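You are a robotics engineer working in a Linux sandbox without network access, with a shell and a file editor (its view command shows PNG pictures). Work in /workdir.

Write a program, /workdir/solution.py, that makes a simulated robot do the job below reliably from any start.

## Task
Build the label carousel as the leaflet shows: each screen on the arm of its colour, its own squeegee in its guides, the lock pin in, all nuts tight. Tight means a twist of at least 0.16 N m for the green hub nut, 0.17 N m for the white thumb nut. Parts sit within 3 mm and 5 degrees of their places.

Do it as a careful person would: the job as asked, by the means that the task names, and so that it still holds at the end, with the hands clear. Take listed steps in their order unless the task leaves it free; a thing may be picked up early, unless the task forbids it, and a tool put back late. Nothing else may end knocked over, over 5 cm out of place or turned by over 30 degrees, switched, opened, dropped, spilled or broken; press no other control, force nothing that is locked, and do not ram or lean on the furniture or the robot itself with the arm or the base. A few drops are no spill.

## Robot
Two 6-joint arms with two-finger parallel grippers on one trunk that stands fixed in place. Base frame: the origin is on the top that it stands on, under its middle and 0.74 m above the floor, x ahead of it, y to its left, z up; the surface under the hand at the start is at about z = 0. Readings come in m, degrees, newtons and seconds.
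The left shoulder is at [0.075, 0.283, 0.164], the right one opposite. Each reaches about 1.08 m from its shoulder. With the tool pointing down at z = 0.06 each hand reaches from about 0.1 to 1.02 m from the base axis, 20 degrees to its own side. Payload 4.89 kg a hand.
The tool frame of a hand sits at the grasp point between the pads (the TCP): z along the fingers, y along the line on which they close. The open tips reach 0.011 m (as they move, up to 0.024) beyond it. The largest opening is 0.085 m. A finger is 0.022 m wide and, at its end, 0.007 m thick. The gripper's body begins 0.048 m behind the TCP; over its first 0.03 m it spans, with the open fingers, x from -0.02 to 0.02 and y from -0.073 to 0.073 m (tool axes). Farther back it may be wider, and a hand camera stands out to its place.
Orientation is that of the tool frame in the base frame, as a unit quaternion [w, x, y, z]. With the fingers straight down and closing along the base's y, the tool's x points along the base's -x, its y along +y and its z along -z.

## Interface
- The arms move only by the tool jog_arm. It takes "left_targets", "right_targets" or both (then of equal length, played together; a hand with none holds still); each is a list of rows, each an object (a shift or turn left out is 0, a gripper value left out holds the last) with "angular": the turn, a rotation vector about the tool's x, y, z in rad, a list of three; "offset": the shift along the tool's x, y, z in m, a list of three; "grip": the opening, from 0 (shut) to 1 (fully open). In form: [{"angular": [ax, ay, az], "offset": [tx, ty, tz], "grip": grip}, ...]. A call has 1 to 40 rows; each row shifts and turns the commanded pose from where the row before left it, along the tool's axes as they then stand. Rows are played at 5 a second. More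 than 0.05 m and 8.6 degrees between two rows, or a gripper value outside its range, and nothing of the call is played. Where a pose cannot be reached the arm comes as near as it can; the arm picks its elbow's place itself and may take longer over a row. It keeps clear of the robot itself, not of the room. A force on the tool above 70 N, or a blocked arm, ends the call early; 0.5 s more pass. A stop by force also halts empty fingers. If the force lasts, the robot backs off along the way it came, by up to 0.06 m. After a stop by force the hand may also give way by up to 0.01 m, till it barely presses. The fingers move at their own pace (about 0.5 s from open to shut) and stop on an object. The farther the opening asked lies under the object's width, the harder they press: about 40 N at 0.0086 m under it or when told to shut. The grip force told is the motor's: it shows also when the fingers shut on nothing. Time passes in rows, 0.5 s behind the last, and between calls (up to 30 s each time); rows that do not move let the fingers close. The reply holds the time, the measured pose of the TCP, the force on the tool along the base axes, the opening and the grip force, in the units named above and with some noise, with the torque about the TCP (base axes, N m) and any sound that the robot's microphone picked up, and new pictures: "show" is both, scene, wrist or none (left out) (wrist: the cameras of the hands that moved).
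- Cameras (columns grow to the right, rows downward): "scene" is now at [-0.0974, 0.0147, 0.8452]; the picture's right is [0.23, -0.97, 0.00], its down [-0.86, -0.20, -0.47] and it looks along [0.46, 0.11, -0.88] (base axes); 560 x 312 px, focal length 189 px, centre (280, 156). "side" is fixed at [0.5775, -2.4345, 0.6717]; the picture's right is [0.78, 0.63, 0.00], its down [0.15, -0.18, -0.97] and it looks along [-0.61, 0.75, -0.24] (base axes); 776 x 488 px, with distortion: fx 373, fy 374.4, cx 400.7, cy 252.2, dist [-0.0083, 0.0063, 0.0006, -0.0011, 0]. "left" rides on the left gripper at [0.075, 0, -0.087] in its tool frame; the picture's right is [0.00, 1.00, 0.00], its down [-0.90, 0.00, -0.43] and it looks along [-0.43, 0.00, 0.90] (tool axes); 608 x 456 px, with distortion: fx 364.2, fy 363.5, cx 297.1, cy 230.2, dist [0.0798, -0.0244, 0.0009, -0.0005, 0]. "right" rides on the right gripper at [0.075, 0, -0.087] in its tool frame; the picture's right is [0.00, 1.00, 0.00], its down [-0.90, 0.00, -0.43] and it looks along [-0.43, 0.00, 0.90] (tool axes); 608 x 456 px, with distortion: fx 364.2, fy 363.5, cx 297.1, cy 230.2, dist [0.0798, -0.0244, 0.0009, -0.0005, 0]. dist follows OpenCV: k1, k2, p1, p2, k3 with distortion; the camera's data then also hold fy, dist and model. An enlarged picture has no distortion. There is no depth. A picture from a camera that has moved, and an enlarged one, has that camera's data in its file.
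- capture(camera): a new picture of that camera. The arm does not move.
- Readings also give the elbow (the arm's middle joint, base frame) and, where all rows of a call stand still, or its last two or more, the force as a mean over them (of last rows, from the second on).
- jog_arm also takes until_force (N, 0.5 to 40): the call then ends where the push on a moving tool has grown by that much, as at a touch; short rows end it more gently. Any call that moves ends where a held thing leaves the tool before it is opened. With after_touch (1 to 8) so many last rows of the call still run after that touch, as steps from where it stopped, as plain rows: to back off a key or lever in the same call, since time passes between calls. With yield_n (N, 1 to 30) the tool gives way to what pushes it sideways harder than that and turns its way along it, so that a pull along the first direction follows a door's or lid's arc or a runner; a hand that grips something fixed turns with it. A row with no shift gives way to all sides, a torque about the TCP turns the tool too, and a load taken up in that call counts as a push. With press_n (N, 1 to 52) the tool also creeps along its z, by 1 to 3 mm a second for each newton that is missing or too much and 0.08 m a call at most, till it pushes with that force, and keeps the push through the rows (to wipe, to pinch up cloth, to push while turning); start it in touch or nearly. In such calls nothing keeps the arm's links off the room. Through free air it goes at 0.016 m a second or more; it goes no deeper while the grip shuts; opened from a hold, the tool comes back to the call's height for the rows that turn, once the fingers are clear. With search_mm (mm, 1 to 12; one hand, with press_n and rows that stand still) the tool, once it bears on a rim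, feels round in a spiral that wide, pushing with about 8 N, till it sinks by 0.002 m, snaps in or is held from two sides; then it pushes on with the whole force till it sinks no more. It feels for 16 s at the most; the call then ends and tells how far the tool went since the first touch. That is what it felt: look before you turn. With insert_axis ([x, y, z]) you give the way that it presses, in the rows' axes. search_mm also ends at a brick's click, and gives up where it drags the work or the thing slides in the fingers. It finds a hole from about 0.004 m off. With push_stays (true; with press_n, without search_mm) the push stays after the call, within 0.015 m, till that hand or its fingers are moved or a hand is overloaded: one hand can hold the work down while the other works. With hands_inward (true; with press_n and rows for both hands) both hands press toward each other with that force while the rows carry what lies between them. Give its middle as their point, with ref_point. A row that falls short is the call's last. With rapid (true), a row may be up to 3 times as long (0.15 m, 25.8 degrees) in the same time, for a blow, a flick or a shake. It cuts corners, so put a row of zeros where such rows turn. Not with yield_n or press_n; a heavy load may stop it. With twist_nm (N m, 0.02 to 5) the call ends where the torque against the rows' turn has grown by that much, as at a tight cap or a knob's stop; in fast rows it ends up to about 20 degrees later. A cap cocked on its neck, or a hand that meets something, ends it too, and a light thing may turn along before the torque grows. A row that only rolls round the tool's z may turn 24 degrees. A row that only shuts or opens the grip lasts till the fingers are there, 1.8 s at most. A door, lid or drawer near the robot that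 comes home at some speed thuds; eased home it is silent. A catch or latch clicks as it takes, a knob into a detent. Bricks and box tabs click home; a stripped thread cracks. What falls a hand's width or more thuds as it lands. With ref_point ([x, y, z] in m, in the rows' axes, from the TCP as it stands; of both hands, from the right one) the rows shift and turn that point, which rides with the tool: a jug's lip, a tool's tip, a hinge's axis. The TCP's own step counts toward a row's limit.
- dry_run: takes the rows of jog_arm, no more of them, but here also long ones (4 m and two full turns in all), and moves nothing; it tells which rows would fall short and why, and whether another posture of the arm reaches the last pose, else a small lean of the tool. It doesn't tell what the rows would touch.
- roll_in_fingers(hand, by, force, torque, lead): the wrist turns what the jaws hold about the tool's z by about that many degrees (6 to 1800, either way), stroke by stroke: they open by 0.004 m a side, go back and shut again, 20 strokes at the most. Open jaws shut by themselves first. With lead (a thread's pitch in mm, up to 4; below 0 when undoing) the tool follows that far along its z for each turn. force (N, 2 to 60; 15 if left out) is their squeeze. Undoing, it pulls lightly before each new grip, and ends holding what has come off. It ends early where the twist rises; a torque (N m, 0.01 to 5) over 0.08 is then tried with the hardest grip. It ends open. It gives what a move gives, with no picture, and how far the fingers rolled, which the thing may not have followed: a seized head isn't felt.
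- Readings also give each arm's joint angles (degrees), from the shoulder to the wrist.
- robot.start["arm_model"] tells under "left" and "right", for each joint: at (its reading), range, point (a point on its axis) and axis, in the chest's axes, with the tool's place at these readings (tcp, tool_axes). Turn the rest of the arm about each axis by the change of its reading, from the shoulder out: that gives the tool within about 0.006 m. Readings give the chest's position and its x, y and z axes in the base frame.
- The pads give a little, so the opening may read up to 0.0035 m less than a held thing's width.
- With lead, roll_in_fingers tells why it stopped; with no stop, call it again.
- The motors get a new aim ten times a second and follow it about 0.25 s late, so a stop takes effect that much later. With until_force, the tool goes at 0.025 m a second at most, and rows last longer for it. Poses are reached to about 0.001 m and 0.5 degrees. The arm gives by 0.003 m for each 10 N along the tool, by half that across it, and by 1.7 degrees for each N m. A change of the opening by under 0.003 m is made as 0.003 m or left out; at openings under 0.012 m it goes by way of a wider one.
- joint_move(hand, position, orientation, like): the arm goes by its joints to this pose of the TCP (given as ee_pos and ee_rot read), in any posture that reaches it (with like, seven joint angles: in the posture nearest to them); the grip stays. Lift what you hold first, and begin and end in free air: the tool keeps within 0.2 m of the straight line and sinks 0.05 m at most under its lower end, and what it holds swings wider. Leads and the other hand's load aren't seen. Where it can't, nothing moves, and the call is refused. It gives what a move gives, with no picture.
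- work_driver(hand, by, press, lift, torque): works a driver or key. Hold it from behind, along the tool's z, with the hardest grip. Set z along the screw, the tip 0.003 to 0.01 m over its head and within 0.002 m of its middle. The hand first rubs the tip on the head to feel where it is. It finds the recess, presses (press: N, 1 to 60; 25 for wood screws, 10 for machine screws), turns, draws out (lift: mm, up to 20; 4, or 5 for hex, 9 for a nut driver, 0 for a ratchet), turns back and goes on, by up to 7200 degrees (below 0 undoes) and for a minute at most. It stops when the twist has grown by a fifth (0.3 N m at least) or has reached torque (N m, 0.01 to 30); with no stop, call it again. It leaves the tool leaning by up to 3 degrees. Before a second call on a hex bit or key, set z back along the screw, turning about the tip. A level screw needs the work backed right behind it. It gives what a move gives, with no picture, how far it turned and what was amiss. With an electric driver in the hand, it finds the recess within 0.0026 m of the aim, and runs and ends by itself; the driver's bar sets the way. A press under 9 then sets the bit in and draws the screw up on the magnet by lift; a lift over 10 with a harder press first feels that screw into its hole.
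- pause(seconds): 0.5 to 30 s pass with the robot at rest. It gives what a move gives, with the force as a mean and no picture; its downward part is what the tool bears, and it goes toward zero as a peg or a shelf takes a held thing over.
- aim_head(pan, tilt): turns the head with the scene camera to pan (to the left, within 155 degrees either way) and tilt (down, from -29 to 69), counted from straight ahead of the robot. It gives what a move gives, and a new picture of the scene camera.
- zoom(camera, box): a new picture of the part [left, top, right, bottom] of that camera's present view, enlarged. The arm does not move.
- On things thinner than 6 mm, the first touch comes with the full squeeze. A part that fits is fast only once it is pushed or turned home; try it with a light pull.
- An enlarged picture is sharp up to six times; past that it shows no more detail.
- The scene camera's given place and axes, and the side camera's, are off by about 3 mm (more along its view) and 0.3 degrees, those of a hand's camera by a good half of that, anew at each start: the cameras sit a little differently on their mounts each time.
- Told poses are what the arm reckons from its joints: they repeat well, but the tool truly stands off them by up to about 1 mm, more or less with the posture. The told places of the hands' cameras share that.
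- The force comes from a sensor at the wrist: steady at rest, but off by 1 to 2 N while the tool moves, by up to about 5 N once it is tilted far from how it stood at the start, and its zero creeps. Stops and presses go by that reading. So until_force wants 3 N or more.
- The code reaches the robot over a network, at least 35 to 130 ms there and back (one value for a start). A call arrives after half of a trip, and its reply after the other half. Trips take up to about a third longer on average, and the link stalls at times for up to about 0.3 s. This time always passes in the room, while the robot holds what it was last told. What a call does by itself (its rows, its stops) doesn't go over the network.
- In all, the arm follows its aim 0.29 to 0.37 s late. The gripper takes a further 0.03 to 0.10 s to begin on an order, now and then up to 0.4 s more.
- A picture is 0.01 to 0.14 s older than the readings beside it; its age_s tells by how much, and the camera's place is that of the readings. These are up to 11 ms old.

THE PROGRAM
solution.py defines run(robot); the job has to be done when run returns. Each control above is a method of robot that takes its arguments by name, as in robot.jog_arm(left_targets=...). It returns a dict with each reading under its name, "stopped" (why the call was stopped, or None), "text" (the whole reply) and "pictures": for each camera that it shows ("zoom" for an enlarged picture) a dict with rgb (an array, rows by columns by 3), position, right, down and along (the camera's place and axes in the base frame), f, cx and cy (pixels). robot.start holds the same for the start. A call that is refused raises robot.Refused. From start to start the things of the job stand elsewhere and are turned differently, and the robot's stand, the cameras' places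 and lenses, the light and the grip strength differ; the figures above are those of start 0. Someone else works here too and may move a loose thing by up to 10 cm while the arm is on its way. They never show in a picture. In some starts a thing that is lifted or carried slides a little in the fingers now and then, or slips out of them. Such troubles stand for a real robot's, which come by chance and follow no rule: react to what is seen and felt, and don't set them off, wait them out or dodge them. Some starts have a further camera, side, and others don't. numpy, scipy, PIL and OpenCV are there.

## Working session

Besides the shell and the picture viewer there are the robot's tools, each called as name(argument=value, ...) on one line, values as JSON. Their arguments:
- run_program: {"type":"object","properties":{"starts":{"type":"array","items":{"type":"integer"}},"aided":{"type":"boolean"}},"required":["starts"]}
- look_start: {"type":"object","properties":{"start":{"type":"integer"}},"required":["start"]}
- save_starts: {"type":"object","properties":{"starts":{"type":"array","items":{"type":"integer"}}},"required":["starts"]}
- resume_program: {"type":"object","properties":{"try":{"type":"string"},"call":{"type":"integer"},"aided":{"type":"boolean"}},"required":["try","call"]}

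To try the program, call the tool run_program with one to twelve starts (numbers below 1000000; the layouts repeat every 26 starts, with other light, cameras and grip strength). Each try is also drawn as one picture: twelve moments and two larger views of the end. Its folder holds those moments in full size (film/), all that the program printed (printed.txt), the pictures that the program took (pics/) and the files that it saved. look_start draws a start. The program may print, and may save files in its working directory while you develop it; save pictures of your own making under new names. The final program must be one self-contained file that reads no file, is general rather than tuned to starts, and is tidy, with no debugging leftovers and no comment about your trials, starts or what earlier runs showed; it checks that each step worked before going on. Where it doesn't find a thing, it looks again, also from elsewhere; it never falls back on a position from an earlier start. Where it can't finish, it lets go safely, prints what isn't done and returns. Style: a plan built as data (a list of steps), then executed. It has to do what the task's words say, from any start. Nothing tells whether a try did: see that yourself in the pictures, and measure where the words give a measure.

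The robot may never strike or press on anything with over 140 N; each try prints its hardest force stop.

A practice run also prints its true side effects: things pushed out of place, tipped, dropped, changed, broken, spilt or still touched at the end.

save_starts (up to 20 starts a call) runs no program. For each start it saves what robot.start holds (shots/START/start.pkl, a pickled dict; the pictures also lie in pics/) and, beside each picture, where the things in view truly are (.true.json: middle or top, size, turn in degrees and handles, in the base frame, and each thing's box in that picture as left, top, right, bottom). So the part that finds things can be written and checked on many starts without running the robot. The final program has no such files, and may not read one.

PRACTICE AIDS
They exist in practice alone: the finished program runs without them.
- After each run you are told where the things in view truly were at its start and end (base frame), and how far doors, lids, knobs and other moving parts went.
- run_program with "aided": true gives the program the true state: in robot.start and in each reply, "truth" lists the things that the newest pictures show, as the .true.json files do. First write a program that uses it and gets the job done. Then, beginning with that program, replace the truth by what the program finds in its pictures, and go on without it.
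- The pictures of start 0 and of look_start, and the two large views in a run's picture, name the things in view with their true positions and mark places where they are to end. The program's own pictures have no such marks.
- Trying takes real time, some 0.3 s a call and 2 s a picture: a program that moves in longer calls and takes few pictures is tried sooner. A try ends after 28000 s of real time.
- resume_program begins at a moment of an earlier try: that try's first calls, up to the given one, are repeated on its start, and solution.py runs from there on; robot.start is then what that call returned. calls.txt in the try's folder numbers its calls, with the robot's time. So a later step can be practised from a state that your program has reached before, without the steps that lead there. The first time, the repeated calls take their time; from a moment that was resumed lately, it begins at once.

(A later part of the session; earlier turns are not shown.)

```bash
cd /workdir; cat src/50_scene.py src/60_ways.py
```

```text
# ---------------------------------------------------------------- the work place: moving in it, searching it

BERTH = 10 * MM
PARKING = {"left": np.array([80, -3, 24, 21, 90, 0]) * DEG, "right": np.array([-20, -5, 80, 75, 90, -20]) * DEG}


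@dataclass(eq=False)
class Part:
    name: str
    pose: np.ndarray
    rest: Rest = None  # how it lies, while it is loose
    step: tuple = None  # the step that has put it on the carousel

    @property
    def shape(self):
        return KINDS[self.name].shape

    @property
    def middle(self):
        return apply(self.pose, self.shape.middle)

    @property
    def outline(self):
        """Points round the part, with some room to spare."""
        return apply(self.pose, self.shape.corners + 8 * MM * np.sign(self.shape.corners - self.shape.middle))


def aimed(point, distance, heading, lean):
    """The tool's pose in which its camera looks at a point."""
    tool = flat(0, 0, heading) @ POINTING_DOWN @ turn("y", lean)
    return shift(*point - apply(tool @ CAMERA, distance * UP)) @ tool


def around(point, radius):
    """The corners of a flat box round a point."""
    return point + radius * np.array(list(itertools.product((-1, 1), (-1, 1), (-0.3, 0.3))))


def distances(things, points):
    """How far each point is from the nearest of some (shape, pose) things."""
    return np.min([shape.distance(apply(inverse(pose), points)) for shape, pose in things], axis=0)


def overlap(one, another):
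    """Whether two parts would be in each other."""
    return any((distances([(a.shape, a.pose)], apply(b.pose, b.shape.centres)) < 2 * MM).any()
               for a, b in ((one, another), (another, one)))


def convincing(view, shape, found, others=()):
    """Whether a fit shows that the thing is really there."""
    return found.score > 0.62 and found.count > 15 and colour_error(view, shape, found.pose, others) < 1.7


class Scene:
    """What is known of the work place, and the two arms in it."""

    def __init__(self, robot, wanted):
        self.arms = [Arm(robot, "right"), Arm(robot, "left")]
        self.wanted, self.parts, self.room = wanted, [], None
        self.last_seen = None  # where the part that went missing last was

    # ---- getting about

    def surroundings(self):
        """The large things, whose places are known only roughly."""
        room = [] if self.room is None else [(WALLS, self.room)] + [(LEAFLET, self.room @ at) for at in LEAFLETS]
        return [(ROBOT_FRAME, np.eye(4))] + room

    def fixtures(self):
        return [] if self.room is None else [(shape, self.room) for shape in FIXTURES]

    def things(self, *without):
        """The fixtures and the parts that are in no hand."""
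        without += tuple(arm.load for arm in self.arms)
        return self.fixtures() + [(part.shape, part.pose) for part in self.parts if part not in without]

    def other(self, arm):
        return self.arms[1 - self.arms.index(arm)]

    def space(self, arm, obstacles, opening=None):
        """The arm's space as things stand or, given an opening, with an empty hand and the other arm parked."""
        other = self.other(arm)
        links, tools = other.chain.forward(other.joints if opening is None else PARKING[other.side])
        ends = np.concatenate([links[0], apply(tools[0], [[[0, 0, -0.13], [0, 0, -0.04]]])])
        hand = hand_balls(arm.opening if opening is None else opening)
        if arm.load and opening is None:
            hand = np.vstack([hand, load_balls(arm.load.shape, arm.load_pose)])
        return Space(arm.chain, hand, self.surroundings() + obstacles, (ends, np.r_[LINK_RADII, 0.11]))

    @staticmethod
    def parked(arm):
        return np.abs(arm.joints - PARKING[arm.side]).max() < 5 * DEG

    def park(self, arm):
        if not self.parked(arm):
            self._travel(arm, arm.chain.forward(PARKING[arm.side])[1][0])

    def use(self, arm):
        """Get the other arm out of this one's way."""
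        if self.room is not None:
            self.park(self.other(arm))

    def travel(self, arm, goal):
        self.use(arm)
        self._travel(arm, goal)

    def spread(self, arm, opening):
        """Open or shut an empty hand, after getting it to where there is room for that."""
        self.use(arm)
        if opening > arm.opening + 3 * MM:
            near = self.space(arm, self.things() + [(TABLE, np.eye(4))])
            arm.glide(self._clear_of(arm.pose, near, self.space(arm, self.things() + [(CLUTTER, np.eye(4))], opening)))
        arm.grip(opening)

    def _travel(self, arm, goal):
        """Rise clear of things, cross to above the goal and come down to it."""
        near, far = (self.space(arm, self.things() + [(floor, np.eye(4))]) for floor in (TABLE, CLUTTER))
        risen, above = (self._clear_of(pose, near, far) for pose in (arm.pose, goal))
        postures = far.path(*arm.chain.solve([risen, above]), BERTH)
        if postures is None:
            raise Trouble(f"the {arm.side} arm finds no free way")
        arm.reach(line(arm.pose, risen) + [risen] + arm.sweep(postures) + line(above, goal, STRIDE / 2))

    @staticmethod
    def _clear_of(pose, near, far):
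        """The nearest pose, straight from the given one, that keeps a berth from everything."""
        ways = [UP, -pose[:3, 2]] + [unit(np.array([x, y, z])) for z in (2, 0.5, -0.5)
                                     for x, y in itertools.product((-1, 0, 1), repeat=2) if x or y]
        least = max(-PLENTY, min(0.0, near.clearance(near.chain.solve(pose))[0]) - 0.5 * MM)
        for distance in np.arange(0, 0.2, 0.012):
            ends = np.array([shift(*distance * way) @ pose for way in ways])
            ends = ends[far.clearance(far.chain.solve(ends), BERTH) > 0]
            clear = near.line_clearance([pose] * len(ends), ends, int(distance / (8 * MM)) + 1) > least
            if clear.any():
                return ends[clear.argmax()]
        raise Trouble("there is no room for the hand")

    # ---- getting to know the room and the cameras

    def find_room(self):
        """Find the squeegee rack, which tells where the bench's walls and fixtures are."""
        arm = self.arms[0]
        for x, y, heading in ((0.45, 0.0, 0), (0.45, 0.1, -70), (0.4, -0.1, 70), (0.35, 0.05, 0), (0.5, -0.1, 0)):
            self.travel(arm, flat(x, y, heading * DEG, 0.42) @ POINTING_DOWN @ turn("y", 15 * DEG))
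            view = arm.look()
            for frame in candidates(view, RACK.shape, RACK.rests[0], np.array([0.2, -0.4]), np.array([0.8, 0.5]), 8):
                found = fit([view], RACK.shape, frame, 3 * MM)
                if found.score > 0.6 and colour_error(view, RACK.shape, found.pose) < 1.3:
                    self.room = flat(*found.pose[:2, 3], yaw_of(found.pose))
                    return
        raise Trouble("the squeegee rack is not to be seen")

    def calibrate(self, arm):
        """Measure how the camera sits on the hand, by turning the hand over the rack."""
        space, views = self.space(arm, self.things(), FULL_OPENING), []
        self.use(arm)
        for y, z, heading in ((0, 0.26, -90), (0, 0.17, 0), (0.06, 0.26, 0), (0, 0.26, 90), (0, 0.17, 180),
                              (0, 0.17, -90), (0, 0.17, 90)):
            pose = self.room @ flat(0, y, heading * DEG, z) @ POINTING_DOWN
            if len(views) < 5 and space.clearance(arm.chain.solve(pose), BERTH)[0] > 0:
                self.travel(arm, pose)
                views.append(arm.look(apply(self.room, RACK.shape.corners)))
        guesses = np.array([(0, 0), (1, 1), (1, -1), (-1, 1), (-1, -1)]) * 2.5 * MM
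        mount, found = max((calibrate(views, RACK.shape, self.room, guess) for guess in guesses),
                           key=lambda result: result[1].score)
        if len(views) < 3 or found.score < 0.6:
            raise Trouble(f"the {arm.side} camera cannot be checked on the rack")
        arm.mount = mount
        if not self.parts:
            self.room = flat(*found.pose[:2, 3], yaw_of(found.pose))
            self.parts = [Part(f"{solid.colour} squeegee", self.room @ shift(solid.centre[0], 0, 6 * MM),
                               KINDS[f"{solid.colour} squeegee"].rests[0]) for solid in RACK.shape.solids]

    # ---- finding the parts

    def missing(self):
        return self.wanted - Counter(part.name for part in self.parts)

    def forget(self, part, why):
        """Give up what was known of a part, so that it is searched for again."""
        self.parts.remove(part)
        self.last_seen = part.middle * [1, 1, 0]
        raise Trouble(f"the {part.name} {why}")

    def bench(self, spacing, area=BENCH):
        """Points all over the bench where a part could lie."""
        x, y = (np.arange(low + spacing / 2, high, spacing) for low, high in area)
        points = apply(self.room, list(itertools.product(x, y, [8 * MM])))
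        return points[distances(self.surroundings(), points) > 0]

    def lookouts(self, cells, distance):
        """Poses from which a camera overlooks the bench, each with its arm and the cells that it sees."""
        poses = np.array([aimed(point, distance, heading * DEG, lean * DEG) for point in self.bench(0.14)
                          for heading in range(-135, 181, 45) for lean in (24, 4)])
        screens = self.surroundings() + [(part.shape, part.pose) for part in self.parts if part.step]
        for arm in self.arms:
            space = self.space(arm, self.things() + [(CLUTTER, np.eye(4))], FULL_OPENING)
            postures = arm.chain.solve(poses)
            free = space.clearance(postures, BERTH) > 15 * MM
            for links, pose in zip(arm.chain.forward(postures[free])[0], poses[free]):
                camera = pose @ CAMERA
                local = apply(inverse(camera), cells)
                across, down = np.abs(local[:, 0]) / local[:, 2], local[:, 1] / local[:, 2]
                seen = (across < 0.68) & (down > -0.5) & ((down < 0.06) | ((across < 0.2) & (down < 0.45)))
                for shape, at in screens:
                    seen[seen] = ~shape.hides(apply(inverse(at), camera[:3, 3]), apply(inverse(at), cells[seen]))
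                sights = cells[seen] + np.linspace(0.2, 0.8, 6)[:, None, None] * (camera[:3, 3] - cells[seen])
                gaps = segment_distances(sights, np.concatenate([links[:4], space.other_arm[0]])[None])
                seen[seen] = gaps.min((0, 2)) > 0.075
                yield arm, pose, seen

    def search(self):
        """Look over the bench until all parts are found, from other places each time round."""
        for distance in (0.44, 0.3, 0.37):
            if not self.missing():
                return
            cells = self.bench(0.03)
            interest = np.ones(len(cells))
            if self.last_seen is not None:
                interest = 0.02 + np.exp(-(norm(cells - self.last_seen) / 0.12) ** 2)
            arms, poses, seen = zip(*self.lookouts(cells, distance))
            busy = np.array([not self.parked(arm) for arm in arms])
            while self.missing() and (np.array(seen) @ interest).any():
                best = int(np.argmax(np.array(seen) @ interest * np.where(busy, 1, 0.5)))
                arm, busy = arms[best], np.array([arm is arms[best] for arm in arms])
                interest[seen[best]] = 0
                self.travel(arm, poses[best])
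                if arm.opening < FULL_OPENING - 5 * MM:
                    arm.grip(FULL_OPENING)
                self.inspect(arm, arm.look(), apply(self.room, [[*corner, 0] for corner in zip(*BENCH)])[:, :2])
        if self.missing():
            raise Trouble("not to be seen: " + ", ".join(self.missing()))

    def inspect(self, arm, view, area):
        """Look for the missing parts in a picture, and enlarge what looks like one to be sure."""
        guesses, solid = [], self.surroundings() + self.fixtures()[2:]
        for name in self.missing():
            shape = KINDS[name].shape
            for rest in KINDS[name].rests:
                for frame in candidates(view, shape, rest, *area, 14):
                    guess = Part(name, frame @ rest.pose, rest)
                    if distances(solid, guess.middle) > -10 * MM and colour_error(view, shape, guess.pose) < 2.2:
                        found = fit([view], shape, guess.pose, 3 * MM)
                        guess.pose, error = found.pose, colour_error(view, shape, found.pose)
                        if found.score > 0.45 and error < 1.8:
                            guesses.append((found.score - 0.2 * error, guess))
        for _, guess in sorted(guesses, key=lambda guess: -guess[0]):
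            clashes = [part for part in self.parts if overlap(guess, part)]
            if guess.name in self.missing() and all(
                    not part.step and part.shape.radius < 0.7 * guess.shape.radius for part in clashes):
                close, others = arm.look(guess.outline), self.things(*clashes)
                found = best_fit([close], guess.shape, guess.pose, others=others)
                if convincing(close, guess.shape, found, others):
                    guess.pose = found.pose
                    self.parts = [part for part in self.parts if part not in clashes] + [guess]


# ---------------------------------------------------------------- choosing how to take and set down a part

ABOVE = 0.07  # the hand comes straight down on a part from this height, and leaves the same way
GAP = 5 * MM  # between an opened finger and the part

Grasp = namedtuple("Grasp", "tool width cost")  # the tool's pose is in the part's frame
Way = namedtuple("Way", "cost arm part grasp start goal")  # start and goal are poses of the part


def turns(symmetry):
    """The turns about z that leave a thing looking the same."""
    count = symmetry or 24
    return [turn("z", 2 * np.pi * k / count) for k in range(count)]


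def grasps(shape, rest):
    """The ways to put the pads on a resting part.  They close level, and the hand may lean across that."""
    for grip in rest.grips:
        width = grip.width * MM
        headings = [grip.heading, grip.heading + 180] if rest.symmetry == 1 else [grip.heading]
        for heading, lean in itertools.product(headings, sorted({*grip.leans, *(-lean for lean in grip.leans)})):
            side = 11 * MM if lean >= 0 else -11 * MM  # the lower corner of the tips
            corner = flat(grip.x * MM, grip.y * MM, heading * DEG, grip.floor * MM) @ shift(side * (1 - abs(lean) / 45))
            tool = (inverse(rest.pose) @ corner @ POINTING_DOWN @ turn("y", lean * DEG)
                    @ shift(side, 0, -tip_reach(width)))
            balls = hand_balls(width + 2 * GAP)
            if (shape.distance(apply(tool, balls[:, :3])) > balls[:, 3] + balls[:, 4]).all():
                yield Grasp(tool, width, grip.cost)


def alike(pose, rest):
    """The poses in which a resting part looks as it does in the given one."""
    return [pose @ inverse(rest.pose) @ spin @ rest.pose for spin in turns(rest.symmetry)]


def cheapest(ways):
    return min(ways, key=lambda way: way.cost, default=None)


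class Planner(Scene):
    """Chooses the arm and the grasp for a part, and a place to lay it down in between."""

    def costs(self, arm, tools, opening, obstacles):
        """How awkward it is to come down to each tool pose; infinite where the hand cannot."""
        costs = np.full(len(tools), np.inf)
        tops = raised(tools, ABOVE)
        free = self.space(arm, obstacles + [(TABLE, np.eye(4))], opening).line_clearance(tools, tops, 4) > 0
        if free.any():
            postures, space = arm.chain.solve(tools[free]), self.space(arm, [], opening)
            room = np.minimum(space.clearance(postures), space.clearance(arm.chain.solve(tops[free])))
            margin = np.minimum(postures - arm.chain.low, arm.chain.high - postures).min(1)
            lean = np.arccos(np.clip(-tools[free, 2, 2], -1, 1))
            costs[free] = (np.clip(1 - room / 0.03, 0, 1) ** 2 + 0.5 * np.clip(1 - margin / (25 * DEG), 0, 1) ** 2
                           + (lean / (50 * DEG)) ** 2 + 0.03 * postures[:, 5] ** 2)
        return costs

    def table(self, arm, options, poses, obstacles):
        """Costs for each grasp (rows) of a part at each pose (columns)."""
        costs = np.full((len(options), len(poses)), np.inf)
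        for width in {grasp.width for grasp in options}:
            rows = [row for row, grasp in enumerate(options) if grasp.width == width]
            tools = np.array([pose @ options[row].tool for row in rows for pose in poses])
            costs[rows] = self.costs(arm, tools, width + 2 * GAP, obstacles).reshape(len(rows), -1)
        return costs

    def usable(self, options, poses, obstacles):
        """Each arm and grasp that works at one of the poses, with its cost and the best of those poses."""
        return [(costs.min() + grasp.cost, arm, grasp, poses[costs.argmin()]) for arm in self.arms
                for grasp, costs in zip(options, self.table(arm, options, poses, obstacles))
                if np.isfinite(costs.min())]

    def takings(self, part, ghosts=()):
        """The ways to take a part from where it lies, were the ghosts there too."""
        options = list(grasps(part.shape, part.rest))
        return self.usable(options, alike(part.pose, part.rest), self.things(part) + list(ghosts))

    def onward(self, begun, poses, obstacles):
        """The costs (rows) of going on with each usable arm and grasp to each pose (columns)."""
        costs = np.full((len(begun), len(poses)), np.inf)
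        for arm in self.arms:
            rows = [row for row, entry in enumerate(begun) if entry[1] is arm]
            costs[rows] = self.table(arm, [begun[row][2] for row in rows], poses, obstacles)
        return costs + np.array([entry[0] for entry in begun]).reshape(-1, 1)

    def direct(self, part, goals, suits):
        """The best way to take a part and bring it to one of the goals, with a grasp that suits."""
        begun = [entry for entry in self.takings(part) if suits(entry[2])]
        return cheapest(Way(costs.min() + 0.2 * self.parked(arm), arm, part, grasp, start, goals[costs.argmin()])
                        for (_, arm, grasp, start), costs in zip(begun, self.onward(begun, goals, self.things(part)))
                        if np.isfinite(costs.min()))

    def spots(self, shape, rest, obstacles):
        """Places on the mat, the roomiest first, each with the poses in which a part lies free there."""
        heights = np.array([[0, 0, 0], [0, 0, 0.03], [0, 0, 0.06]])[:, None]
        obstacles, points = obstacles + self.surroundings(), self.bench(0.04, MAT)
        room = np.minimum(distances(obstacles, points + heights).min(0), shape.radius + 0.05)
        centred = shift(*-apply(rest.pose, shape.middle) * [1, 1, 0]) @ rest.pose
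        outline = load_balls(shape, centred)[:, :3]
        for x, y, _ in points[np.argsort(0.1 * norm(points[:, :2] - [0.35, 0.05]) - room)]:
            frames = [flat(x, y) @ spin for spin in turns(0 if rest.symmetry else 1)[::2]]
            poses = [frame @ centred for frame in frames
                     if distances(obstacles, apply(frame, outline) + heights).min() > 15 * MM]
            if poses:
                yield poses

    def detour(self, part, goals, suits, ghosts):
        """The best way to lay a part down clear of the ghosts, where it can be taken to one of the goals."""
        begun, now, ways = self.takings(part), self.things(part), []
        options = [grasp for grasp in grasps(part.shape, part.rest) if suits(grasp)]
        ending = self.usable(options, goals, now)
        for count, poses in enumerate(self.spots(part.shape, part.rest, now + ghosts) if begun and ending else []):
            spun = [same for pose in poses for same in alike(pose, part.rest)[::1 if part.rest.symmetry else 2]]
            onward = self.onward(ending, spun, now + ghosts).min(0).reshape(len(poses), -1).min(1)
            costs = self.onward(begun, spun, now) + np.repeat(onward, len(spun) // len(poses))
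            row, column = np.unravel_index(costs.argmin(), costs.shape)
            if np.isfinite(costs[row, column]):
                ways.append(Way(costs[row, column], begun[row][1], part, *begun[row][2:], spun[column]))
            if len(ways) >= 5 or count >= 60:
                break
        return cheapest(ways)
```

```bash
cd /workdir; cat src/65_carry.py src/70_job.py src/90_plan.py
```

```text
# ---------------------------------------------------------------- taking parts up and laying them down

# How far a part may be from where it is thought to be, along and about x, y and z.
IN_HAND = np.array([2 * MM, 0.3 * MM, 1 * MM, 0.4 * DEG, 2 * DEG, 1 * DEG])
SLID = np.array([6 * MM, 0.5 * MM, 6 * MM, 1 * DEG, 10 * DEG, 5 * DEG])


def any_grasp(grasp):
    return True


class Carrier(Planner):
    """Moves parts about the bench."""

    def outlook(self, arm, pose, part, focus):
        """A pose near the given one from which the camera sees much of a part, most of all round the focus."""
        back = -unit(pose[:3, 0] * [1, 1, 0])
        poses = [shift(*along * back + across * pose[:3, 1] + up * UP) @ pose for along, across, up in (
            (0, 0, 0), (0.04, 0, 0.01), (0.08, 0, 0.02), (0.12, 0, 0.03), (0.04, 0.07, 0.02), (0.04, -0.07, 0.02),
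            (-0.04, 0, 0.03), (0, 0.11, 0.03), (0, -0.11, 0.03))]
        free = self.space(arm, self.things()).line_clearance([pose] * len(poses), poses, 6) > 0
        merits = []
        for other in poses:
            view = arm.foresee(other)
            rows = part.shape.edges(apply(inverse(part.pose), view.eye))
            points = apply(part.pose, rows[:, :3])
            near = rows[:, 6] / (1 + (norm(points - focus) / 0.04) ** 2)
            merits.append(near @ view.sees(points, self.things(part)) / (1 + norm(other[:3, 3] - pose[:3, 3]) / 0.25))
        return poses[int(np.argmax(np.where(free, merits, -1)))]

    def remeasure(self, arm, part):
        """Look closely at a loose part; tell how far it is from where it was thought to be."""
        view, others, before = arm.look(part.outline), self.things(part), part.outline
        found = best_fit([view], part.shape, part.pose, others=others)
        if not convincing(view, part.shape, found, others):
            self.forget(part, "is not where it was")
        part.pose = found.pose
        return norm(part.outline - before).max()

    def take(self, way, lift=ABOVE):
        arm, part, grasp = way.arm, way.part, way.grasp
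        part.pose = way.start
        self.spread(arm, grasp.width + 2 * GAP)
        above = raised(part.pose @ grasp.tool, ABOVE)
        self.travel(arm, self.outlook(arm, above, part, apply(part.pose @ grasp.tool, 15 * MM * UP)))
        if self.remeasure(arm, part) > 8 * MM:
            raise Trouble(f"the {part.name} has moved")
        tool = part.pose @ grasp.tool
        arm.reach(line(arm.pose, above) + line(above, raised(tool, 30 * MM)))
        if arm.feel(tool, 5 * MM, 6):
            arm.glide(raised(tool, ABOVE))
            self.parts = [other for other in self.parts if other is part or other.step
                          or other.name == "base" or norm(other.middle - part.middle) > 0.2 or other.pose[2, 3] > 3 * MM]
            self.forget(part, "is not free to be taken")
        arm.settle(tool)
        arm.grip(grasp.width - 10 * MM)
        arm.load, arm.load_pose, arm.width = part, inverse(arm.pose) @ part.pose, grasp.width
        self.check_hold(arm)
        arm.glide(raised(arm.pose, lift), 15 * MM)
        self.check_hold(arm)

    def check_hold(self, arm):
        """Make sure that the fingers stand as wide as the load is."""
        if not -4 * MM < arm.opening - arm.width < 2 * MM:
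            part, arm.load = arm.load, None
            if arm.opening > arm.width:
                arm.grip(arm.opening + 2 * GAP)
            self.forget(part, "is not in the fingers")

    def measure_load(self, arm, view):
        """Correct where the load is thought to be in the hand."""
        part, pads = arm.load, arm.pose @ shift(z=15 * MM)
        found = fit([view], part.shape, arm.pose @ arm.load_pose, 2.5 * MM, IN_HAND, pads)
        if found.score < 0.85:
            slid = best_fit([view], part.shape, arm.pose @ arm.load_pose, SLID, pads)
            found = slid if slid.score > found.score + 0.08 else found
        self.note("held", found, arm, view)
        if found.score < 0.5:
            raise Trouble(f"the {part.name} has slid too far in the fingers")
        arm.load_pose = inverse(arm.pose) @ found.pose
        view.blockers.append((part.shape, found.pose))

    def let_go(self, arm):
        arm.load.pose = arm.pose @ arm.load_pose
        arm.load = None
        arm.grip(arm.width + 2 * GAP)
        arm.glide(raised(arm.pose, ABOVE), 20 * MM)

    def lay_down(self, arm, goal):
        """Set the load on the bench."""
        part, tool = arm.load, goal @ inverse(arm.load_pose)
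        self.travel(arm, raised(tool, 30 * MM))
        part.pose = goal
        self.check_hold(arm)
        arm.feel(raised(tool, -3 * MM), 3 * MM, 5)
        self.let_go(arm)
        part.pose = goal
        self.remeasure(arm, part)

    def set_aside(self, part, goals, suits, ghosts):
        """Move a part to where it can be taken to its goal, and stays clear of the ghosts."""
        way = self.detour(part, goals, suits, ghosts)
        if way is None:
            self.forget(part, "cannot be reached")
        self.note("way", way)
        self.take(way)
        self.lay_down(way.arm, way.goal)

    def empty_hands(self, ghosts):
        """Lay down whatever is held, on a free spot."""
        for arm in self.arms:
            if arm.load:
                self.check_hold(arm)
                part, held = arm.load, [(0, arm, Grasp(inverse(arm.load_pose), arm.width, 0), None)]
                for poses in self.spots(part.shape, part.rest, self.things() + ghosts):
                    spun = [same for pose in poses for same in alike(pose, part.rest)]
                    costs = self.onward(held, spun, self.things() + ghosts)[0]
                    if np.isfinite(costs.min()):
                        self.lay_down(arm, spun[costs.argmin()])
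                        break
                else:
                    raise Trouble(f"there is no place to lay the {part.name} down")


# ---------------------------------------------------------------- putting parts on the carousel

HOVER = 12 * MM  # a part waits this far above the first thing that it can touch
TRIES = 6
SEATED = np.array([3 * MM, 3 * MM, 0.5 * MM, 0.4 * DEG, 0.4 * DEG, 4 * DEG])
PLACED = np.array([3 * MM, 3 * MM, 4 * MM, 2 * DEG, 2 * DEG, 5 * DEG])


def level(pose):
    return flat(pose[0, 3], pose[1, 3], yaw_of(pose), pose[2, 3])


def upright_grasp(grasp):
    return grasp.tool[2, 2] < -0.999


class Job(Carrier):
    """The skills that the plan's steps name."""

    def __init__(self, robot, plan):
        super().__init__(robot, Counter(step.part for step in plan if step.part))
        self.plan = [step for step in plan if step.host]

    def part(self, name):
        return next(part for part in self.parts if part.name == name)

    def target(self, step):
        """Where a step's part belongs, by what is known of the part that it goes on."""
        host = next((part for part in self.parts if part.name == step.host and part.step), self.part("base"))
        pose = level(host.pose) @ inverse(host.step.seat) @ step.seat
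        return flat(pose[0, 3], pose[1, 3], yaw_of(pose), step.seat[2, 3])

    def goals(self, step):
        """The poses in which a step's part may be let go."""
        return [raised(self.target(step), step.short) @ spin for spin in turns(KINDS[step.part].symmetry)]

    def ghosts(self):
        """The parts that are still to be mounted, where they will be."""
        if not any(part.name == "base" and part.step for part in self.parts):
            return []
        done = [part.step for part in self.parts]
        return [(KINDS[step.part].shape, self.target(step)) for step in self.plan
                if not any(step is other for other in done)]

    def suits(self, step):
        return upright_grasp if step.thread else any_grasp

    # ---- what all mounting has in common

    def make_room(self, step):
        """Move away the loose parts that could no longer be taken after a step."""
        ghost = [(KINDS[step.part].shape, self.target(step))]
        for part in [part for part in self.parts if not part.step and part.name != step.part]:
            if distances(ghost, part.middle) < 0.2 and not self.takings(part, ghost):
                later = [other for other in self.plan if other.part == part.name][-1]
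                self.set_aside(part, self.goals(later), self.suits(later), self.ghosts())

    def fetch(self, step):
        """Take a step's part with a grasp that will also do for mounting it; tell the way."""
        self.search()
        self.make_room(step)
        goals, suits = self.goals(step), self.suits(step)
        for _ in range(2):
            loose = [part for part in self.parts if part.name == step.part and not part.step]
            way = cheapest(filter(None, (self.direct(part, goals, suits) for part in loose)))
            if way:
                self.note("way", way)
                self.take(way)
                return way
            self.set_aside(loose[0], goals, suits, self.ghosts())
        raise Trouble(f"the {step.part} cannot be brought to its place")

    def move_carousel(self, motion):
        for part in self.parts:
            if part.step:
                part.pose = motion @ part.pose

    def line_up(self, way, step):
        """Hover over the seat, measure the host and the load, and tell the tool's pose when the part is home."""
        arm, part, host = way.arm, way.part, self.part(step.host)
        spin = inverse(raised(self.target(step), step.short)) @ way.goal
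        hover = raised(self.target(step) @ spin @ inverse(arm.load_pose), step.entry + HOVER)
        seat = apply(way.goal, part.shape.middle * [0.4, 1, 0])
        outlook, views = self.outlook(arm, hover, host, seat), []
        self.travel(arm, outlook)
        self.check_hold(arm)
        if apart(outlook, hover) > MM:
            views.append(arm.look(around(seat, 0.06)))
            views[0].blockers.append((part.shape, arm.pose @ arm.load_pose))
            arm.glide(hover)
            self.check_hold(arm)
        views.append(arm.look(np.vstack([around(seat, 0.03), apply(arm.pose @ arm.load_pose, part.shape.corners)])))
        self.measure_load(arm, views[-1])
        found = best_fit(views, host.shape, host.pose, SEATED, shift(*seat), self.things(host))
        self.note("host", found, host, views)
        if found.score < 0.5:
            raise Trouble(f"the {host.name} is not where it was")
        self.move_carousel(level(found.pose) @ inverse(raised(level(host.pose), found.pose[2, 3] - host.pose[2, 3])))
        host.pose = found.pose
        home = self.target(step) @ spin @ inverse(arm.load_pose)
        arm.settle(raised(home, step.entry + 3 * MM))
        return home

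    def lower(self, arm, home, aim, enough):
        """Lower the load toward a height over home; where it catches higher than enough, let it find its way."""
        for coaxing in ({"yield_n": 2}, {"search_mm": 3}, {"yield_n": 2}, None):
            arm.feel(raised(arm.pose, home[2, 3] + aim - arm.pose[2, 3]), 3 * MM, 5)
            self.note("lower", arm, home)
            self.check_hold(arm)
            if arm.pose[2, 3] - home[2, 3] < enough:
                return
            if coaxing:
                arm.press(8, 3, **coaxing)
        arm.glide(raised(arm.pose, ABOVE), 10 * MM)
        raise Trouble(f"the {arm.load.name} does not go down")

    def push_home(self, part, step):
        """Press a part into its seat with the tips of the shut fingers."""
        tips = Grasp(shift(z=part.shape.high[2] + tip_reach(0)) @ POINTING_DOWN, 0, 0)
        seated = raised(level(part.pose), step.seat[2, 3] - part.pose[2, 3])
        choices = self.usable([tips], [seated @ spin for spin in turns(0)], self.things(part))
        if not choices:
            raise Trouble(f"the {part.name} cannot be reached")
        _, arm, _, pose = min(choices, key=lambda choice: choice[0] + 0.5 * self.parked(choice[1]))
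        tool = pose @ tips.tool
        self.spread(arm, 0)
        self.travel(arm, raised(tool, 18 * MM))
        arm.feel(tool, 3 * MM, 5)
        for force in (15, 30, 40, 50):
            arm.press(force, 6)
            self.note("lower", arm, tool)
            if arm.pose[2, 3] - tool[2, 3] < 0.6 * MM and force > 15:
                break
        part.pose = raised(seated, arm.pose[2, 3] - tool[2, 3])
        arm.glide(raised(tool, ABOVE))
        arm.grip(40 * MM)
        return arm

    def run_down(self, arm, stud, pitch, travel):
        """Turn the held nut so far down its stud, in long strokes of the wrist; the fingers end open."""
        rolls = np.arange(-165, 166, 10) * DEG
        postures = np.c_[np.tile(arm.joints[:5], (len(rolls), 1)), rolls]
        blocked = self.space(arm, [], arm.width + 2 * GAP).clearance(postures) <= 0
        first = max(rolls[blocked & (rolls < arm.joints[5])] + 10 * DEG, default=rolls[0])
        last = min(rolls[blocked & (rolls > arm.joints[5])] - 10 * DEG, default=rolls[-1])
        height = arm.pose[2, 3]
        while True:
            angle = np.clip(last - arm.joints[5], 0, travel / pitch * 2 * np.pi)
            stopped = arm.spin(angle, pitch, twist_nm=0.12)
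            self.note("spin", angle / DEG, stopped, arm.moment, arm.force)
            travel, height = (length - pitch * angle / (2 * np.pi) for length in (travel, height))
            arm.grip(arm.width + 2 * GAP)
            done = stopped or travel < 0.1 * pitch
            arm.spin(((first + last) / 2 if done else first) - arm.joints[5])
            arm.glide(flat(*stud, yaw_of(arm.pose) + np.pi, height) @ POINTING_DOWN)
            if done:
                return
            arm.grip(arm.width - 6 * MM)

    def confirm(self, arm, part, step):
        """Look at a part that has been let go, and count it as mounted if it is in its place."""
        target, others = self.target(step), self.things(part)
        pose = raised(part.pose, target[2, 3] - part.pose[2, 3])
        view = arm.look(part.outline)
        found = best_fit([view], part.shape, pose, PLACED, others=others)
        self.note("placed", found, part, view, target)
        part.pose, part.step = found.pose, step

    # ---- the skills

    def get_ready(self, step):
        """Find the way about the room, and check both cameras."""
        if self.room is None:
            self.find_room()
        for arm in self.arms:
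            if arm.mount is None:
                self.calibrate(arm)

    def site(self, step):
        self.search()
        self.part("base").step = step

    def slide_on(self, step):
        way = self.fetch(step)
        home = self.line_up(way, step)
        self.lower(way.arm, home, step.short or -2 * MM, step.short + 1.8 * MM)
        self.let_go(way.arm)
        self.confirm(way.arm, way.part, step)

    def lock(self, step):
        """Put the pin through the rotor, draw the rotor round by it until it is over the tube, and press it in."""
        way = self.fetch(step)
        arm, rotor, base = way.arm, self.part("rotor"), self.part("base")
        home = self.line_up(way, step)
        self.lower(arm, home, 12 * MM, 14 * MM)
        swing = level(rotor.pose) @ turn("z", yaw_of(base.pose) - yaw_of(rotor.pose)) @ inverse(level(rotor.pose))
        arm.glide(shift(*(swing @ home - home)[:3, 3]) @ arm.pose, MM)
        rotor.pose = swing @ rotor.pose
        self.lower(arm, home, step.short, 8.3 * MM)
        self.let_go(arm)
        way.part.pose = raised(self.target(step), step.short)
        self.confirm(self.push_home(way.part, step), way.part, step)

    def screw_on(self, step):
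        way = self.fetch(step)
        arm, nut, (pitch, torque) = way.arm, way.part, step.thread
        home = self.line_up(way, step)
        self.lower(arm, home, step.entry - 7 * MM, step.entry - 2 * MM)
        arm.load = None
        nut.pose = self.target(step)
        self.run_down(arm, nut.pose[:2, 3], pitch, arm.pose[2, 3] - home[2, 3] - 1.2 * MM)
        for _ in range(4):
            if arm.roll(720, lead=pitch / MM, torque=torque)["stopped"]:
                break
        arm.glide(raised(arm.pose, ABOVE), 20 * MM)
        self.confirm(arm, nut, step)

    def attempt(self, step):
        """Carry out a step, beginning anew with empty hands where it goes wrong."""
        for _ in range(TRIES):
            try:
                self.empty_hands(self.ghosts())
                step.skill(self, step)
                return True
            except Trouble as trouble:
                print(f"{step.skill.__name__} {step.part or ''}: {trouble}")
        return False

    def note(self, *a):
        pass


# ---------------------------------------------------------------- the plan

# The skill, the part, the part that it goes on, its seat in the base's frame, how far above the seat
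# it first meets something, how far above the seat it is let go, and a nut's pitch and twist.
Step = namedtuple("Step", "skill part host seat entry short thread", defaults=(None, None, np.eye(4), 0.0, 0.0, None))


def on_arm(colour, x, z):
    return turn("z", COLOURS.index(colour) * np.pi / 2) @ shift(x * MM, 0, z * MM)


PLAN = [
    Step(Job.get_ready),
    Step(Job.site, "base"),
    Step(Job.slide_on, "bearing ring", "base", shift(z=46 * MM), 48.5 * MM),
    Step(Job.slide_on, "platen", "base", shift(128 * MM, 0, 46 * MM), 10 * MM),
    Step(Job.slide_on, "rotor", "base", shift(z=54 * MM), 40.5 * MM),
    Step(Job.slide_on, "collar", "rotor", shift(z=74 * MM), 20.5 * MM),
    Step(Job.lock, "lock pin", "rotor", shift(LOCK * MM, LOCK * MM, 62 * MM), 19 * MM, 6 * MM),
    Step(Job.screw_on, "hub nut", "rotor", shift(z=82 * MM), 12.5 * MM, thread=(1.25 * MM, 0.24)),
    *(Step(Job.slide_on, f"{colour} screen", "rotor", on_arm(colour, 0, 62), 26 * MM) for colour in COLOURS),
    *(Step(Job.screw_on, "thumb nut", f"{colour} screen", on_arm(colour, 60, 78), 10 * MM, thread=(MM, 0.25))
      for colour in COLOURS),
    *(Step(Job.slide_on, f"{colour} squeegee", f"{colour} screen", on_arm(colour, 160.5, 63), 27 * MM, 2 * MM)
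      for colour in COLOURS),
]


def run(robot):
    job = Job(robot, PLAN)
    for step in PLAN:
        job.attempt(step)
```

```bash
cd /workdir; cat dev/build.py dev/log.py dev/r1.py dev/r2.py dev/x.py dev/replay.py dev/t6.py dev/t7.py dev/plan_lib.py dev/lg.sh
```

```text
import glob,sys
src=''.join(open(f).read() for f in sorted(glob.glob('/workdir/src/*.py')))
for f in sys.argv[1:]: src+='\n\n'+open('/workdir/dev/'+f).read()
open('/workdir/solution.py','w').write(src); compile(src,'s','exec'); print(src.count('\n'),'lines')
import pickle,time,traceback,builtins
np.set_printoptions(precision=2,suppress=True,linewidth=220)
def P(p): return '(%.1f %.1f %.1f yaw %.1f lean %.1f)'%(*(p[:3,3]*1000),yaw_of(p)/DEG,min(lean_of(p),np.pi-lean_of(p))/DEG)
def six(p): return untwist(p)*[1e3,1e3,1e3,57.3,57.3,57.3]
class Spy:
    """counts calls, keeps truth"""
    def __init__(s,robot): s._r=robot; s.start=robot.start; s.n=0; s.truth={}; s.Refused=robot.Refused; s.last=None; s.t=0
    def __getattr__(s,name):
        f=getattr(s._r,name)
        def g(**k):
            r=f(**k); s.n+=1; s.last=r; s.t=r.get('t',s.t)
            for t in r.get('truth',[]) or []:
                if 'centre' in t: s.truth[t['name']]=t
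            if name!='zoom':
                x=' | '.join(l for l in r['text'].splitlines() if not l.startswith(('left_','right_','chest','t:','head','Played','played','left joints allow','right joints allow')))
                if r.get('stopped') and 'as much as was asked' in r['stopped']: x='touch'
                if x: log('     >',name,{a:b for a,b in k.items() if 'targets' not in a and 'axis' not in a},x[:400])
            return r
        return g
SPY=[None]; LOOKS=[0]
def log(*a):
    with open('log.txt','a') as f: builtins.print('[%d t%.0f c%.0f]'%(SPY[0].n,SPY[0].t,time.process_time()),*a,file=f)
def print(*a): builtins.print('[%d]'%SPY[0].n,*a); log('PRINT',*a)
_look=Arm.look
def look(self,points=None):
    v=_look(self,points); v.n=SPY[0].n
    p=dict(SPY[0].last['pictures']['zoom']); p['rgb']=cv2.imencode('.jpg',p['rgb'][...,::-1],[1,97,cv2.IMWRITE_JPEG_SAMPLING_FACTOR,cv2.IMWRITE_JPEG_SAMPLING_FACTOR_444])[1]
    pickle.dump(dict(p=p,mount=self.mount,tool=self.pose,opening=self.opening,side=self.side,truth=SPY[0].last.get('truth'),load=self.load and (self.load.name,self.load_pose)),open('v%03d.pkl'%v.n,'wb'))
    return v
Arm.look=look
def overlay(name,view,shape,pose,others=()):
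    im=np.ascontiguousarray(view.rgb[...,::-1]); m=match_edges(view,shape,pose,MM,others)
    if m:
        for Q,w in zip(view.project(m.points)[0],inliers(m,max(0.8*MM,2*m.pixel))):
            cv2.circle(im,tuple(int(round(c*16)) for c in Q),16,(0,255,0) if w>0.4 else (0,0,255),-1,cv2.LINE_AA,4)
    cv2.imwrite('o%03d_%s.jpg'%(view.n,name.replace(' ','_')),im)
def note(self,what,*a):
    if what=='way':
        w=a[0]; log('WAY',w.part.name,w.arm.side,'cost %.2f'%w.cost,'pick',P(w.start@w.grasp.tool),'place',P(w.goal@w.grasp.tool))
    elif what=='held':
        f,arm,v=a; c=arm.pose@shift(z=0.015); log('  held score %.2f n %.0f'%(f.score,f.count),'change in tool',six(inverse(c)@f.pose@inverse(arm.pose@arm.load_pose)@c),'opening %.1f'%(arm.opening*1e3)); overlay('held',v,arm.load.shape,f.pose)
    elif what=='host':
        f,host,vs=a; log('  host',host.name,'score %.2f n %.0f'%(f.score,f.count),P(f.pose),'change',six(inverse(host.pose)@f.pose),len(vs),'views')
        for v in vs: overlay('host',v,host.shape,f.pose,self.things(host))
    elif what=='lower':
        arm,home=a; log('  lower off',(arm.pose[:3,3]-home[:3,3])*1e3,'F',arm.force,'M',arm.moment,'open %.1f'%(arm.opening*1e3))
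    elif what=='placed':
        f,part,v,tg=a; log('  placed',part.name,'score %.2f n %.0f'%(f.score,f.count),P(f.pose),'target',P(tg)); overlay('placed',v,part.shape,f.pose,self.things(part))
    elif what=='home': pickle.dump((a[0],[(x.load and self.parts.index(x.load),x.load_pose,x.width) for x in self.arms]),open('home.pkl','wb')); save_state(self,'home')
    else: log(what,*a)
Job.note=note
_conv=convincing
def convincing(view,shape,found,others=()):
    ok=_conv(view,shape,found,others); name=[k for k in KINDS if KINDS[k].shape is shape][0]
    log('  check',name,P(found.pose),'score %.2f n %.0f col %.2f'%(found.score,found.count,colour_error(view,shape,found.pose,others)),'OK' if ok else 'no')
    overlay(name,view,shape,found.pose,others); return ok
_cal=calibrate
def calibrate(views,shape,pose,g):
    m,f=_cal(views,shape,pose,g); log('mount',six(m),'rack',P(f.pose),'score %.2f'%f.score,len(views)); return m,f
def save_state(job,tag):
    pickle.dump(dict(room=job.room,parts=[(p.name,p.pose,p.rest and [r is p.rest for r in KINDS[p.name].rests].index(True),p.step and [s is p.step for s in PLAN].index(True)) for p in job.parts],mounts=[a.mount for a in job.arms]),open('state_%s.pkl'%tag,'wb')); log('STATE',tag)
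def load_state(job,f):
    s=pickle.load(open(f,'rb')); job.room=s['room']
    job.parts=[Part(n,p,None if r is None else KINDS[n].rests[r],None if k is None else PLAN[k]) for n,p,r,k in s['parts']]
    for a,m in zip(job.arms,s['mounts']): a.mount=m
def resumed(robot,start,state=None,call=0):
    """job from a resumed moment"""
    s0=pickle.load(open('/workdir/shots/%d/start.pkl'%(start%26),'rb')); s=dict(robot.start)
    s['arm_model']=s0['arm_model']; s['pictures']=s0['pictures']; s.setdefault('chest position',s0['chest position'])
    robot=SPY[0]=Spy(robot); robot.start=s; robot.n=call
    if 'left_ee_pos' not in s: s.update({k:v for k,v in robot.pause(seconds=0.5).items() if k!='pictures'})
    job=Job(robot,PLAN)
    if state: load_state(job,'/workdir/runs/'+state)
    return robot,job
def show(arm,what=''): log(what,P(arm.pose),'open %.1f'%(arm.opening*1e3),'F',arm.force,'M',np.round(arm.moment,3).tolist(),'q6 %.0f'%(arm.joints[5]/DEG))
def steps(job,first,last=99):
    try:
        for i,step in enumerate(PLAN):
            if first<=i<=last:
                save_state(job,i)
                if not job.attempt(step): print('FAILED',i,step.part); break
        save_state(job,'end')
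    except Exception: print(traceback.format_exc())
def holding(job,run):
    home,loads=pickle.load(open('/workdir/runs/%s/home.pkl'%run,'rb'))
    for a,(k,p,w) in zip(job.arms,loads):
        if k is not None: a.load,a.load_pose,a.width=job.parts[k],p,w; return a,home
def run(robot):
    robot=SPY[0]=Spy(robot)
    steps(Job(robot,PLAN),0)
def run(robot):
    robot=SPY[0]=Spy(robot)
    job=Job(robot,PLAN)
    try:
        job.get_ready(None); job.search()
    except Exception: print(traceback.format_exc())
    save_state(job,0)
def run(robot):
    robot,job=resumed(robot,0,'011_start0/state_home.pkl',250); arm=job.arms[0]
    nut=job.part('hub nut'); nut.step=PLAN[7]; nut.pose=job.target(PLAN[7])
    arm.glide(raised(arm.pose,ABOVE))
    pin=job.part('lock pin'); job.confirm(job.push_home(pin,PLAN[6]),pin,PLAN[6])
    steps(job,8)
exec(open('/workdir/dev/plan_lib.py').read())
_l=open('/workdir/dev/log.py').read()
exec(_l.split('class Spy')[0]); exec('def load_state'+_l.split('def load_state')[1].split('def resumed')[0]); exec('def overlay'+_l.split('def overlay')[1].split('def note')[0].replace("'o%03d","'/tmp/o%03d"))
def getview(run,n,mount=None):
    d=load(f'/workdir/runs/{run}/v{n:03d}.pkl'); p=dict(d['p']); p['rgb']=cv2.imdecode(p['rgb'],1)[...,::-1].copy()
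    m=mount if mount is not None else d['mount'] if d['mount'] is not None else np.eye(4)
    v=View(p,m); v.blockers=[(finger_shape(d['opening']),d['tool'])]; v.n=n; v.d=d; return v
def numbers(run): return sorted(int(os.path.basename(f)[1:-4]) for f in glob.glob(f'/workdir/runs/{run}/v[0-9]*.pkl'))
# offline dry planning over a saved survey state: simulates the whole plan without a robot
exec(open('/workdir/dev/replay.py').read())
def dry(job,first=2):
    out=[]
    def fake_aside(part,goals,suits,ghosts):
        w=job.detour(part,goals,suits,ghosts)
        if w is None: raise Trouble(part.name+' cannot be reached')
        out.append('aside:%s[%s %.1f]->(%d,%d)'%(part.name,w.arm.side[0],w.cost,*apply(w.goal,part.shape.middle)[:2]*1e3)); part.pose=w.goal
    job.set_aside=fake_aside; job.take=lambda w:None
    for step in PLAN[first:]:
        try: w=job.fetch(step)
        except Trouble as t: out.append('FAIL %s: %s'%(step.part,t)); break
        out.append('%s[%s %.1f]'%(''.join(x[:3] for x in step.part.split()),w.arm.side[0],w.cost)); w.part.pose=job.target(step); w.part.step=step
        for a in job.arms: a.joints=PARKING[a.side]+(0.3 if a is w.arm else 0)
    return out
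if __name__=='__main__':
  for f in sys.argv[1:]:
    n=int(f.split('start')[1].split('/')[0]); job=Job(Fake(n%26),PLAN); load_state(job,'/workdir/runs/'+f); job.part('base').step=PLAN[1]; t=time.time()
    print(n,' '.join(dry(job)),'%.0fs'%(time.time()-t),flush=True)
exec(open('/workdir/dev/t6.py').read().split("if __name__")[0])
def culprit(job,arm,tool,opening,obst):
    q=arm.chain.solve(tool)
    if not np.isfinite(q).all(): return 'noIK'
    if not arm.chain.allows(q)[0]: return 'range'
    out=[]
    for sh,po in job.surroundings()+obst+[(TABLE,np.eye(4))]:
        sp=job.space(arm,[],opening); sp.obstacles=Space(arm.chain,sp.hand,[(sh,po)],sp.other_arm).obstacles; sp.other_arm=(sp.other_arm[0]+5,sp.other_arm[1])
        c=sp.clearance(q)[0]
        if c<=0: out.append('%s%.0f'%(([k for k in KINDS if KINDS[k].shape is sh]+[k for k in ('WALLS','LEAFLET','ROBOT_FRAME','TABLE') if globals()[k] is sh]+['fix'])[0],c*1e3))
    sp=job.space(arm,[],opening); sp.obstacles=[]; c=sp.clearance(q)[0]
    if c<=0: out.append('arms%.0f'%(c*1e3))
    return '+'.join(out) or 'ok'
def why(job,part,poses=None):
    for arm in job.arms:
        for g in grasps(part.shape,part.rest):
            r=[(culprit(job,arm,p@g.tool,g.width+2*GAP,job.things(part)),culprit(job,arm,raised(p@g.tool,ABOVE),g.width+2*GAP,job.things(part))) for p in (poses or alike(part.pose,part.rest))[::3 if not part.rest.symmetry else 1]]
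            print('  ',arm.side,P(part.pose@g.tool),'; '.join(a+'/'+b for a,b in r)[:230])
def getjob(f):
    n=int(f.split('start')[1].split('/')[0]); job=Job(Fake(n%26),PLAN); load_state(job,'/workdir/runs/'+f); job.part('base').step=PLAN[1]; return job
if __name__=='__main__':
    job=getjob(sys.argv[1]); print('room',P(job.room)); part=job.part(sys.argv[2]); print(part.middle*1e3,[(p.name,(p.middle[:2]*1e3).round().tolist()) for p in job.parts if norm(p.middle-part.middle)<0.15]); why(job,part)
exec(open('/workdir/dev/lib.py').read()); exec(open('/workdir/dev/truth.py').read())
OFF={'red':-51,'black':-17,'yellow':17,'blue':51}
def truth_of(n):
    T={}
    for f in glob.glob(f'/workdir/shots/{n}/pics/*.true.json'):
        for t in json.load(open(f))['things']: T.setdefault((t['name'],tuple(t['centre'])),t)
    return list(T.values())
def room_of(T):
    r=np.mean([np.array(t['centre'][:2])-[OFF[t['name'].split()[1]]/1000,0] for t in T if 'squeegee' in t['name']],0); return flat(*r)
class Fake:
    def __init__(s,n): s.start=load(f'/workdir/shots/{n}/start.pkl')
#!/bin/bash
# lg.sh run [from] [to]: compact log
grep -v "check.*no$\|joints allow a turn about the tool's z of: \[[-0-9., ]*\]$\|touch$\|mount \[" /workdir/runs/$1*/log.txt | awk -v a=${2:-0} -v b=${3:-99999} '{n=substr($1,2)+0; if(n>=a&&n<=b) print}' | cut -c1-${W:-210}
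```

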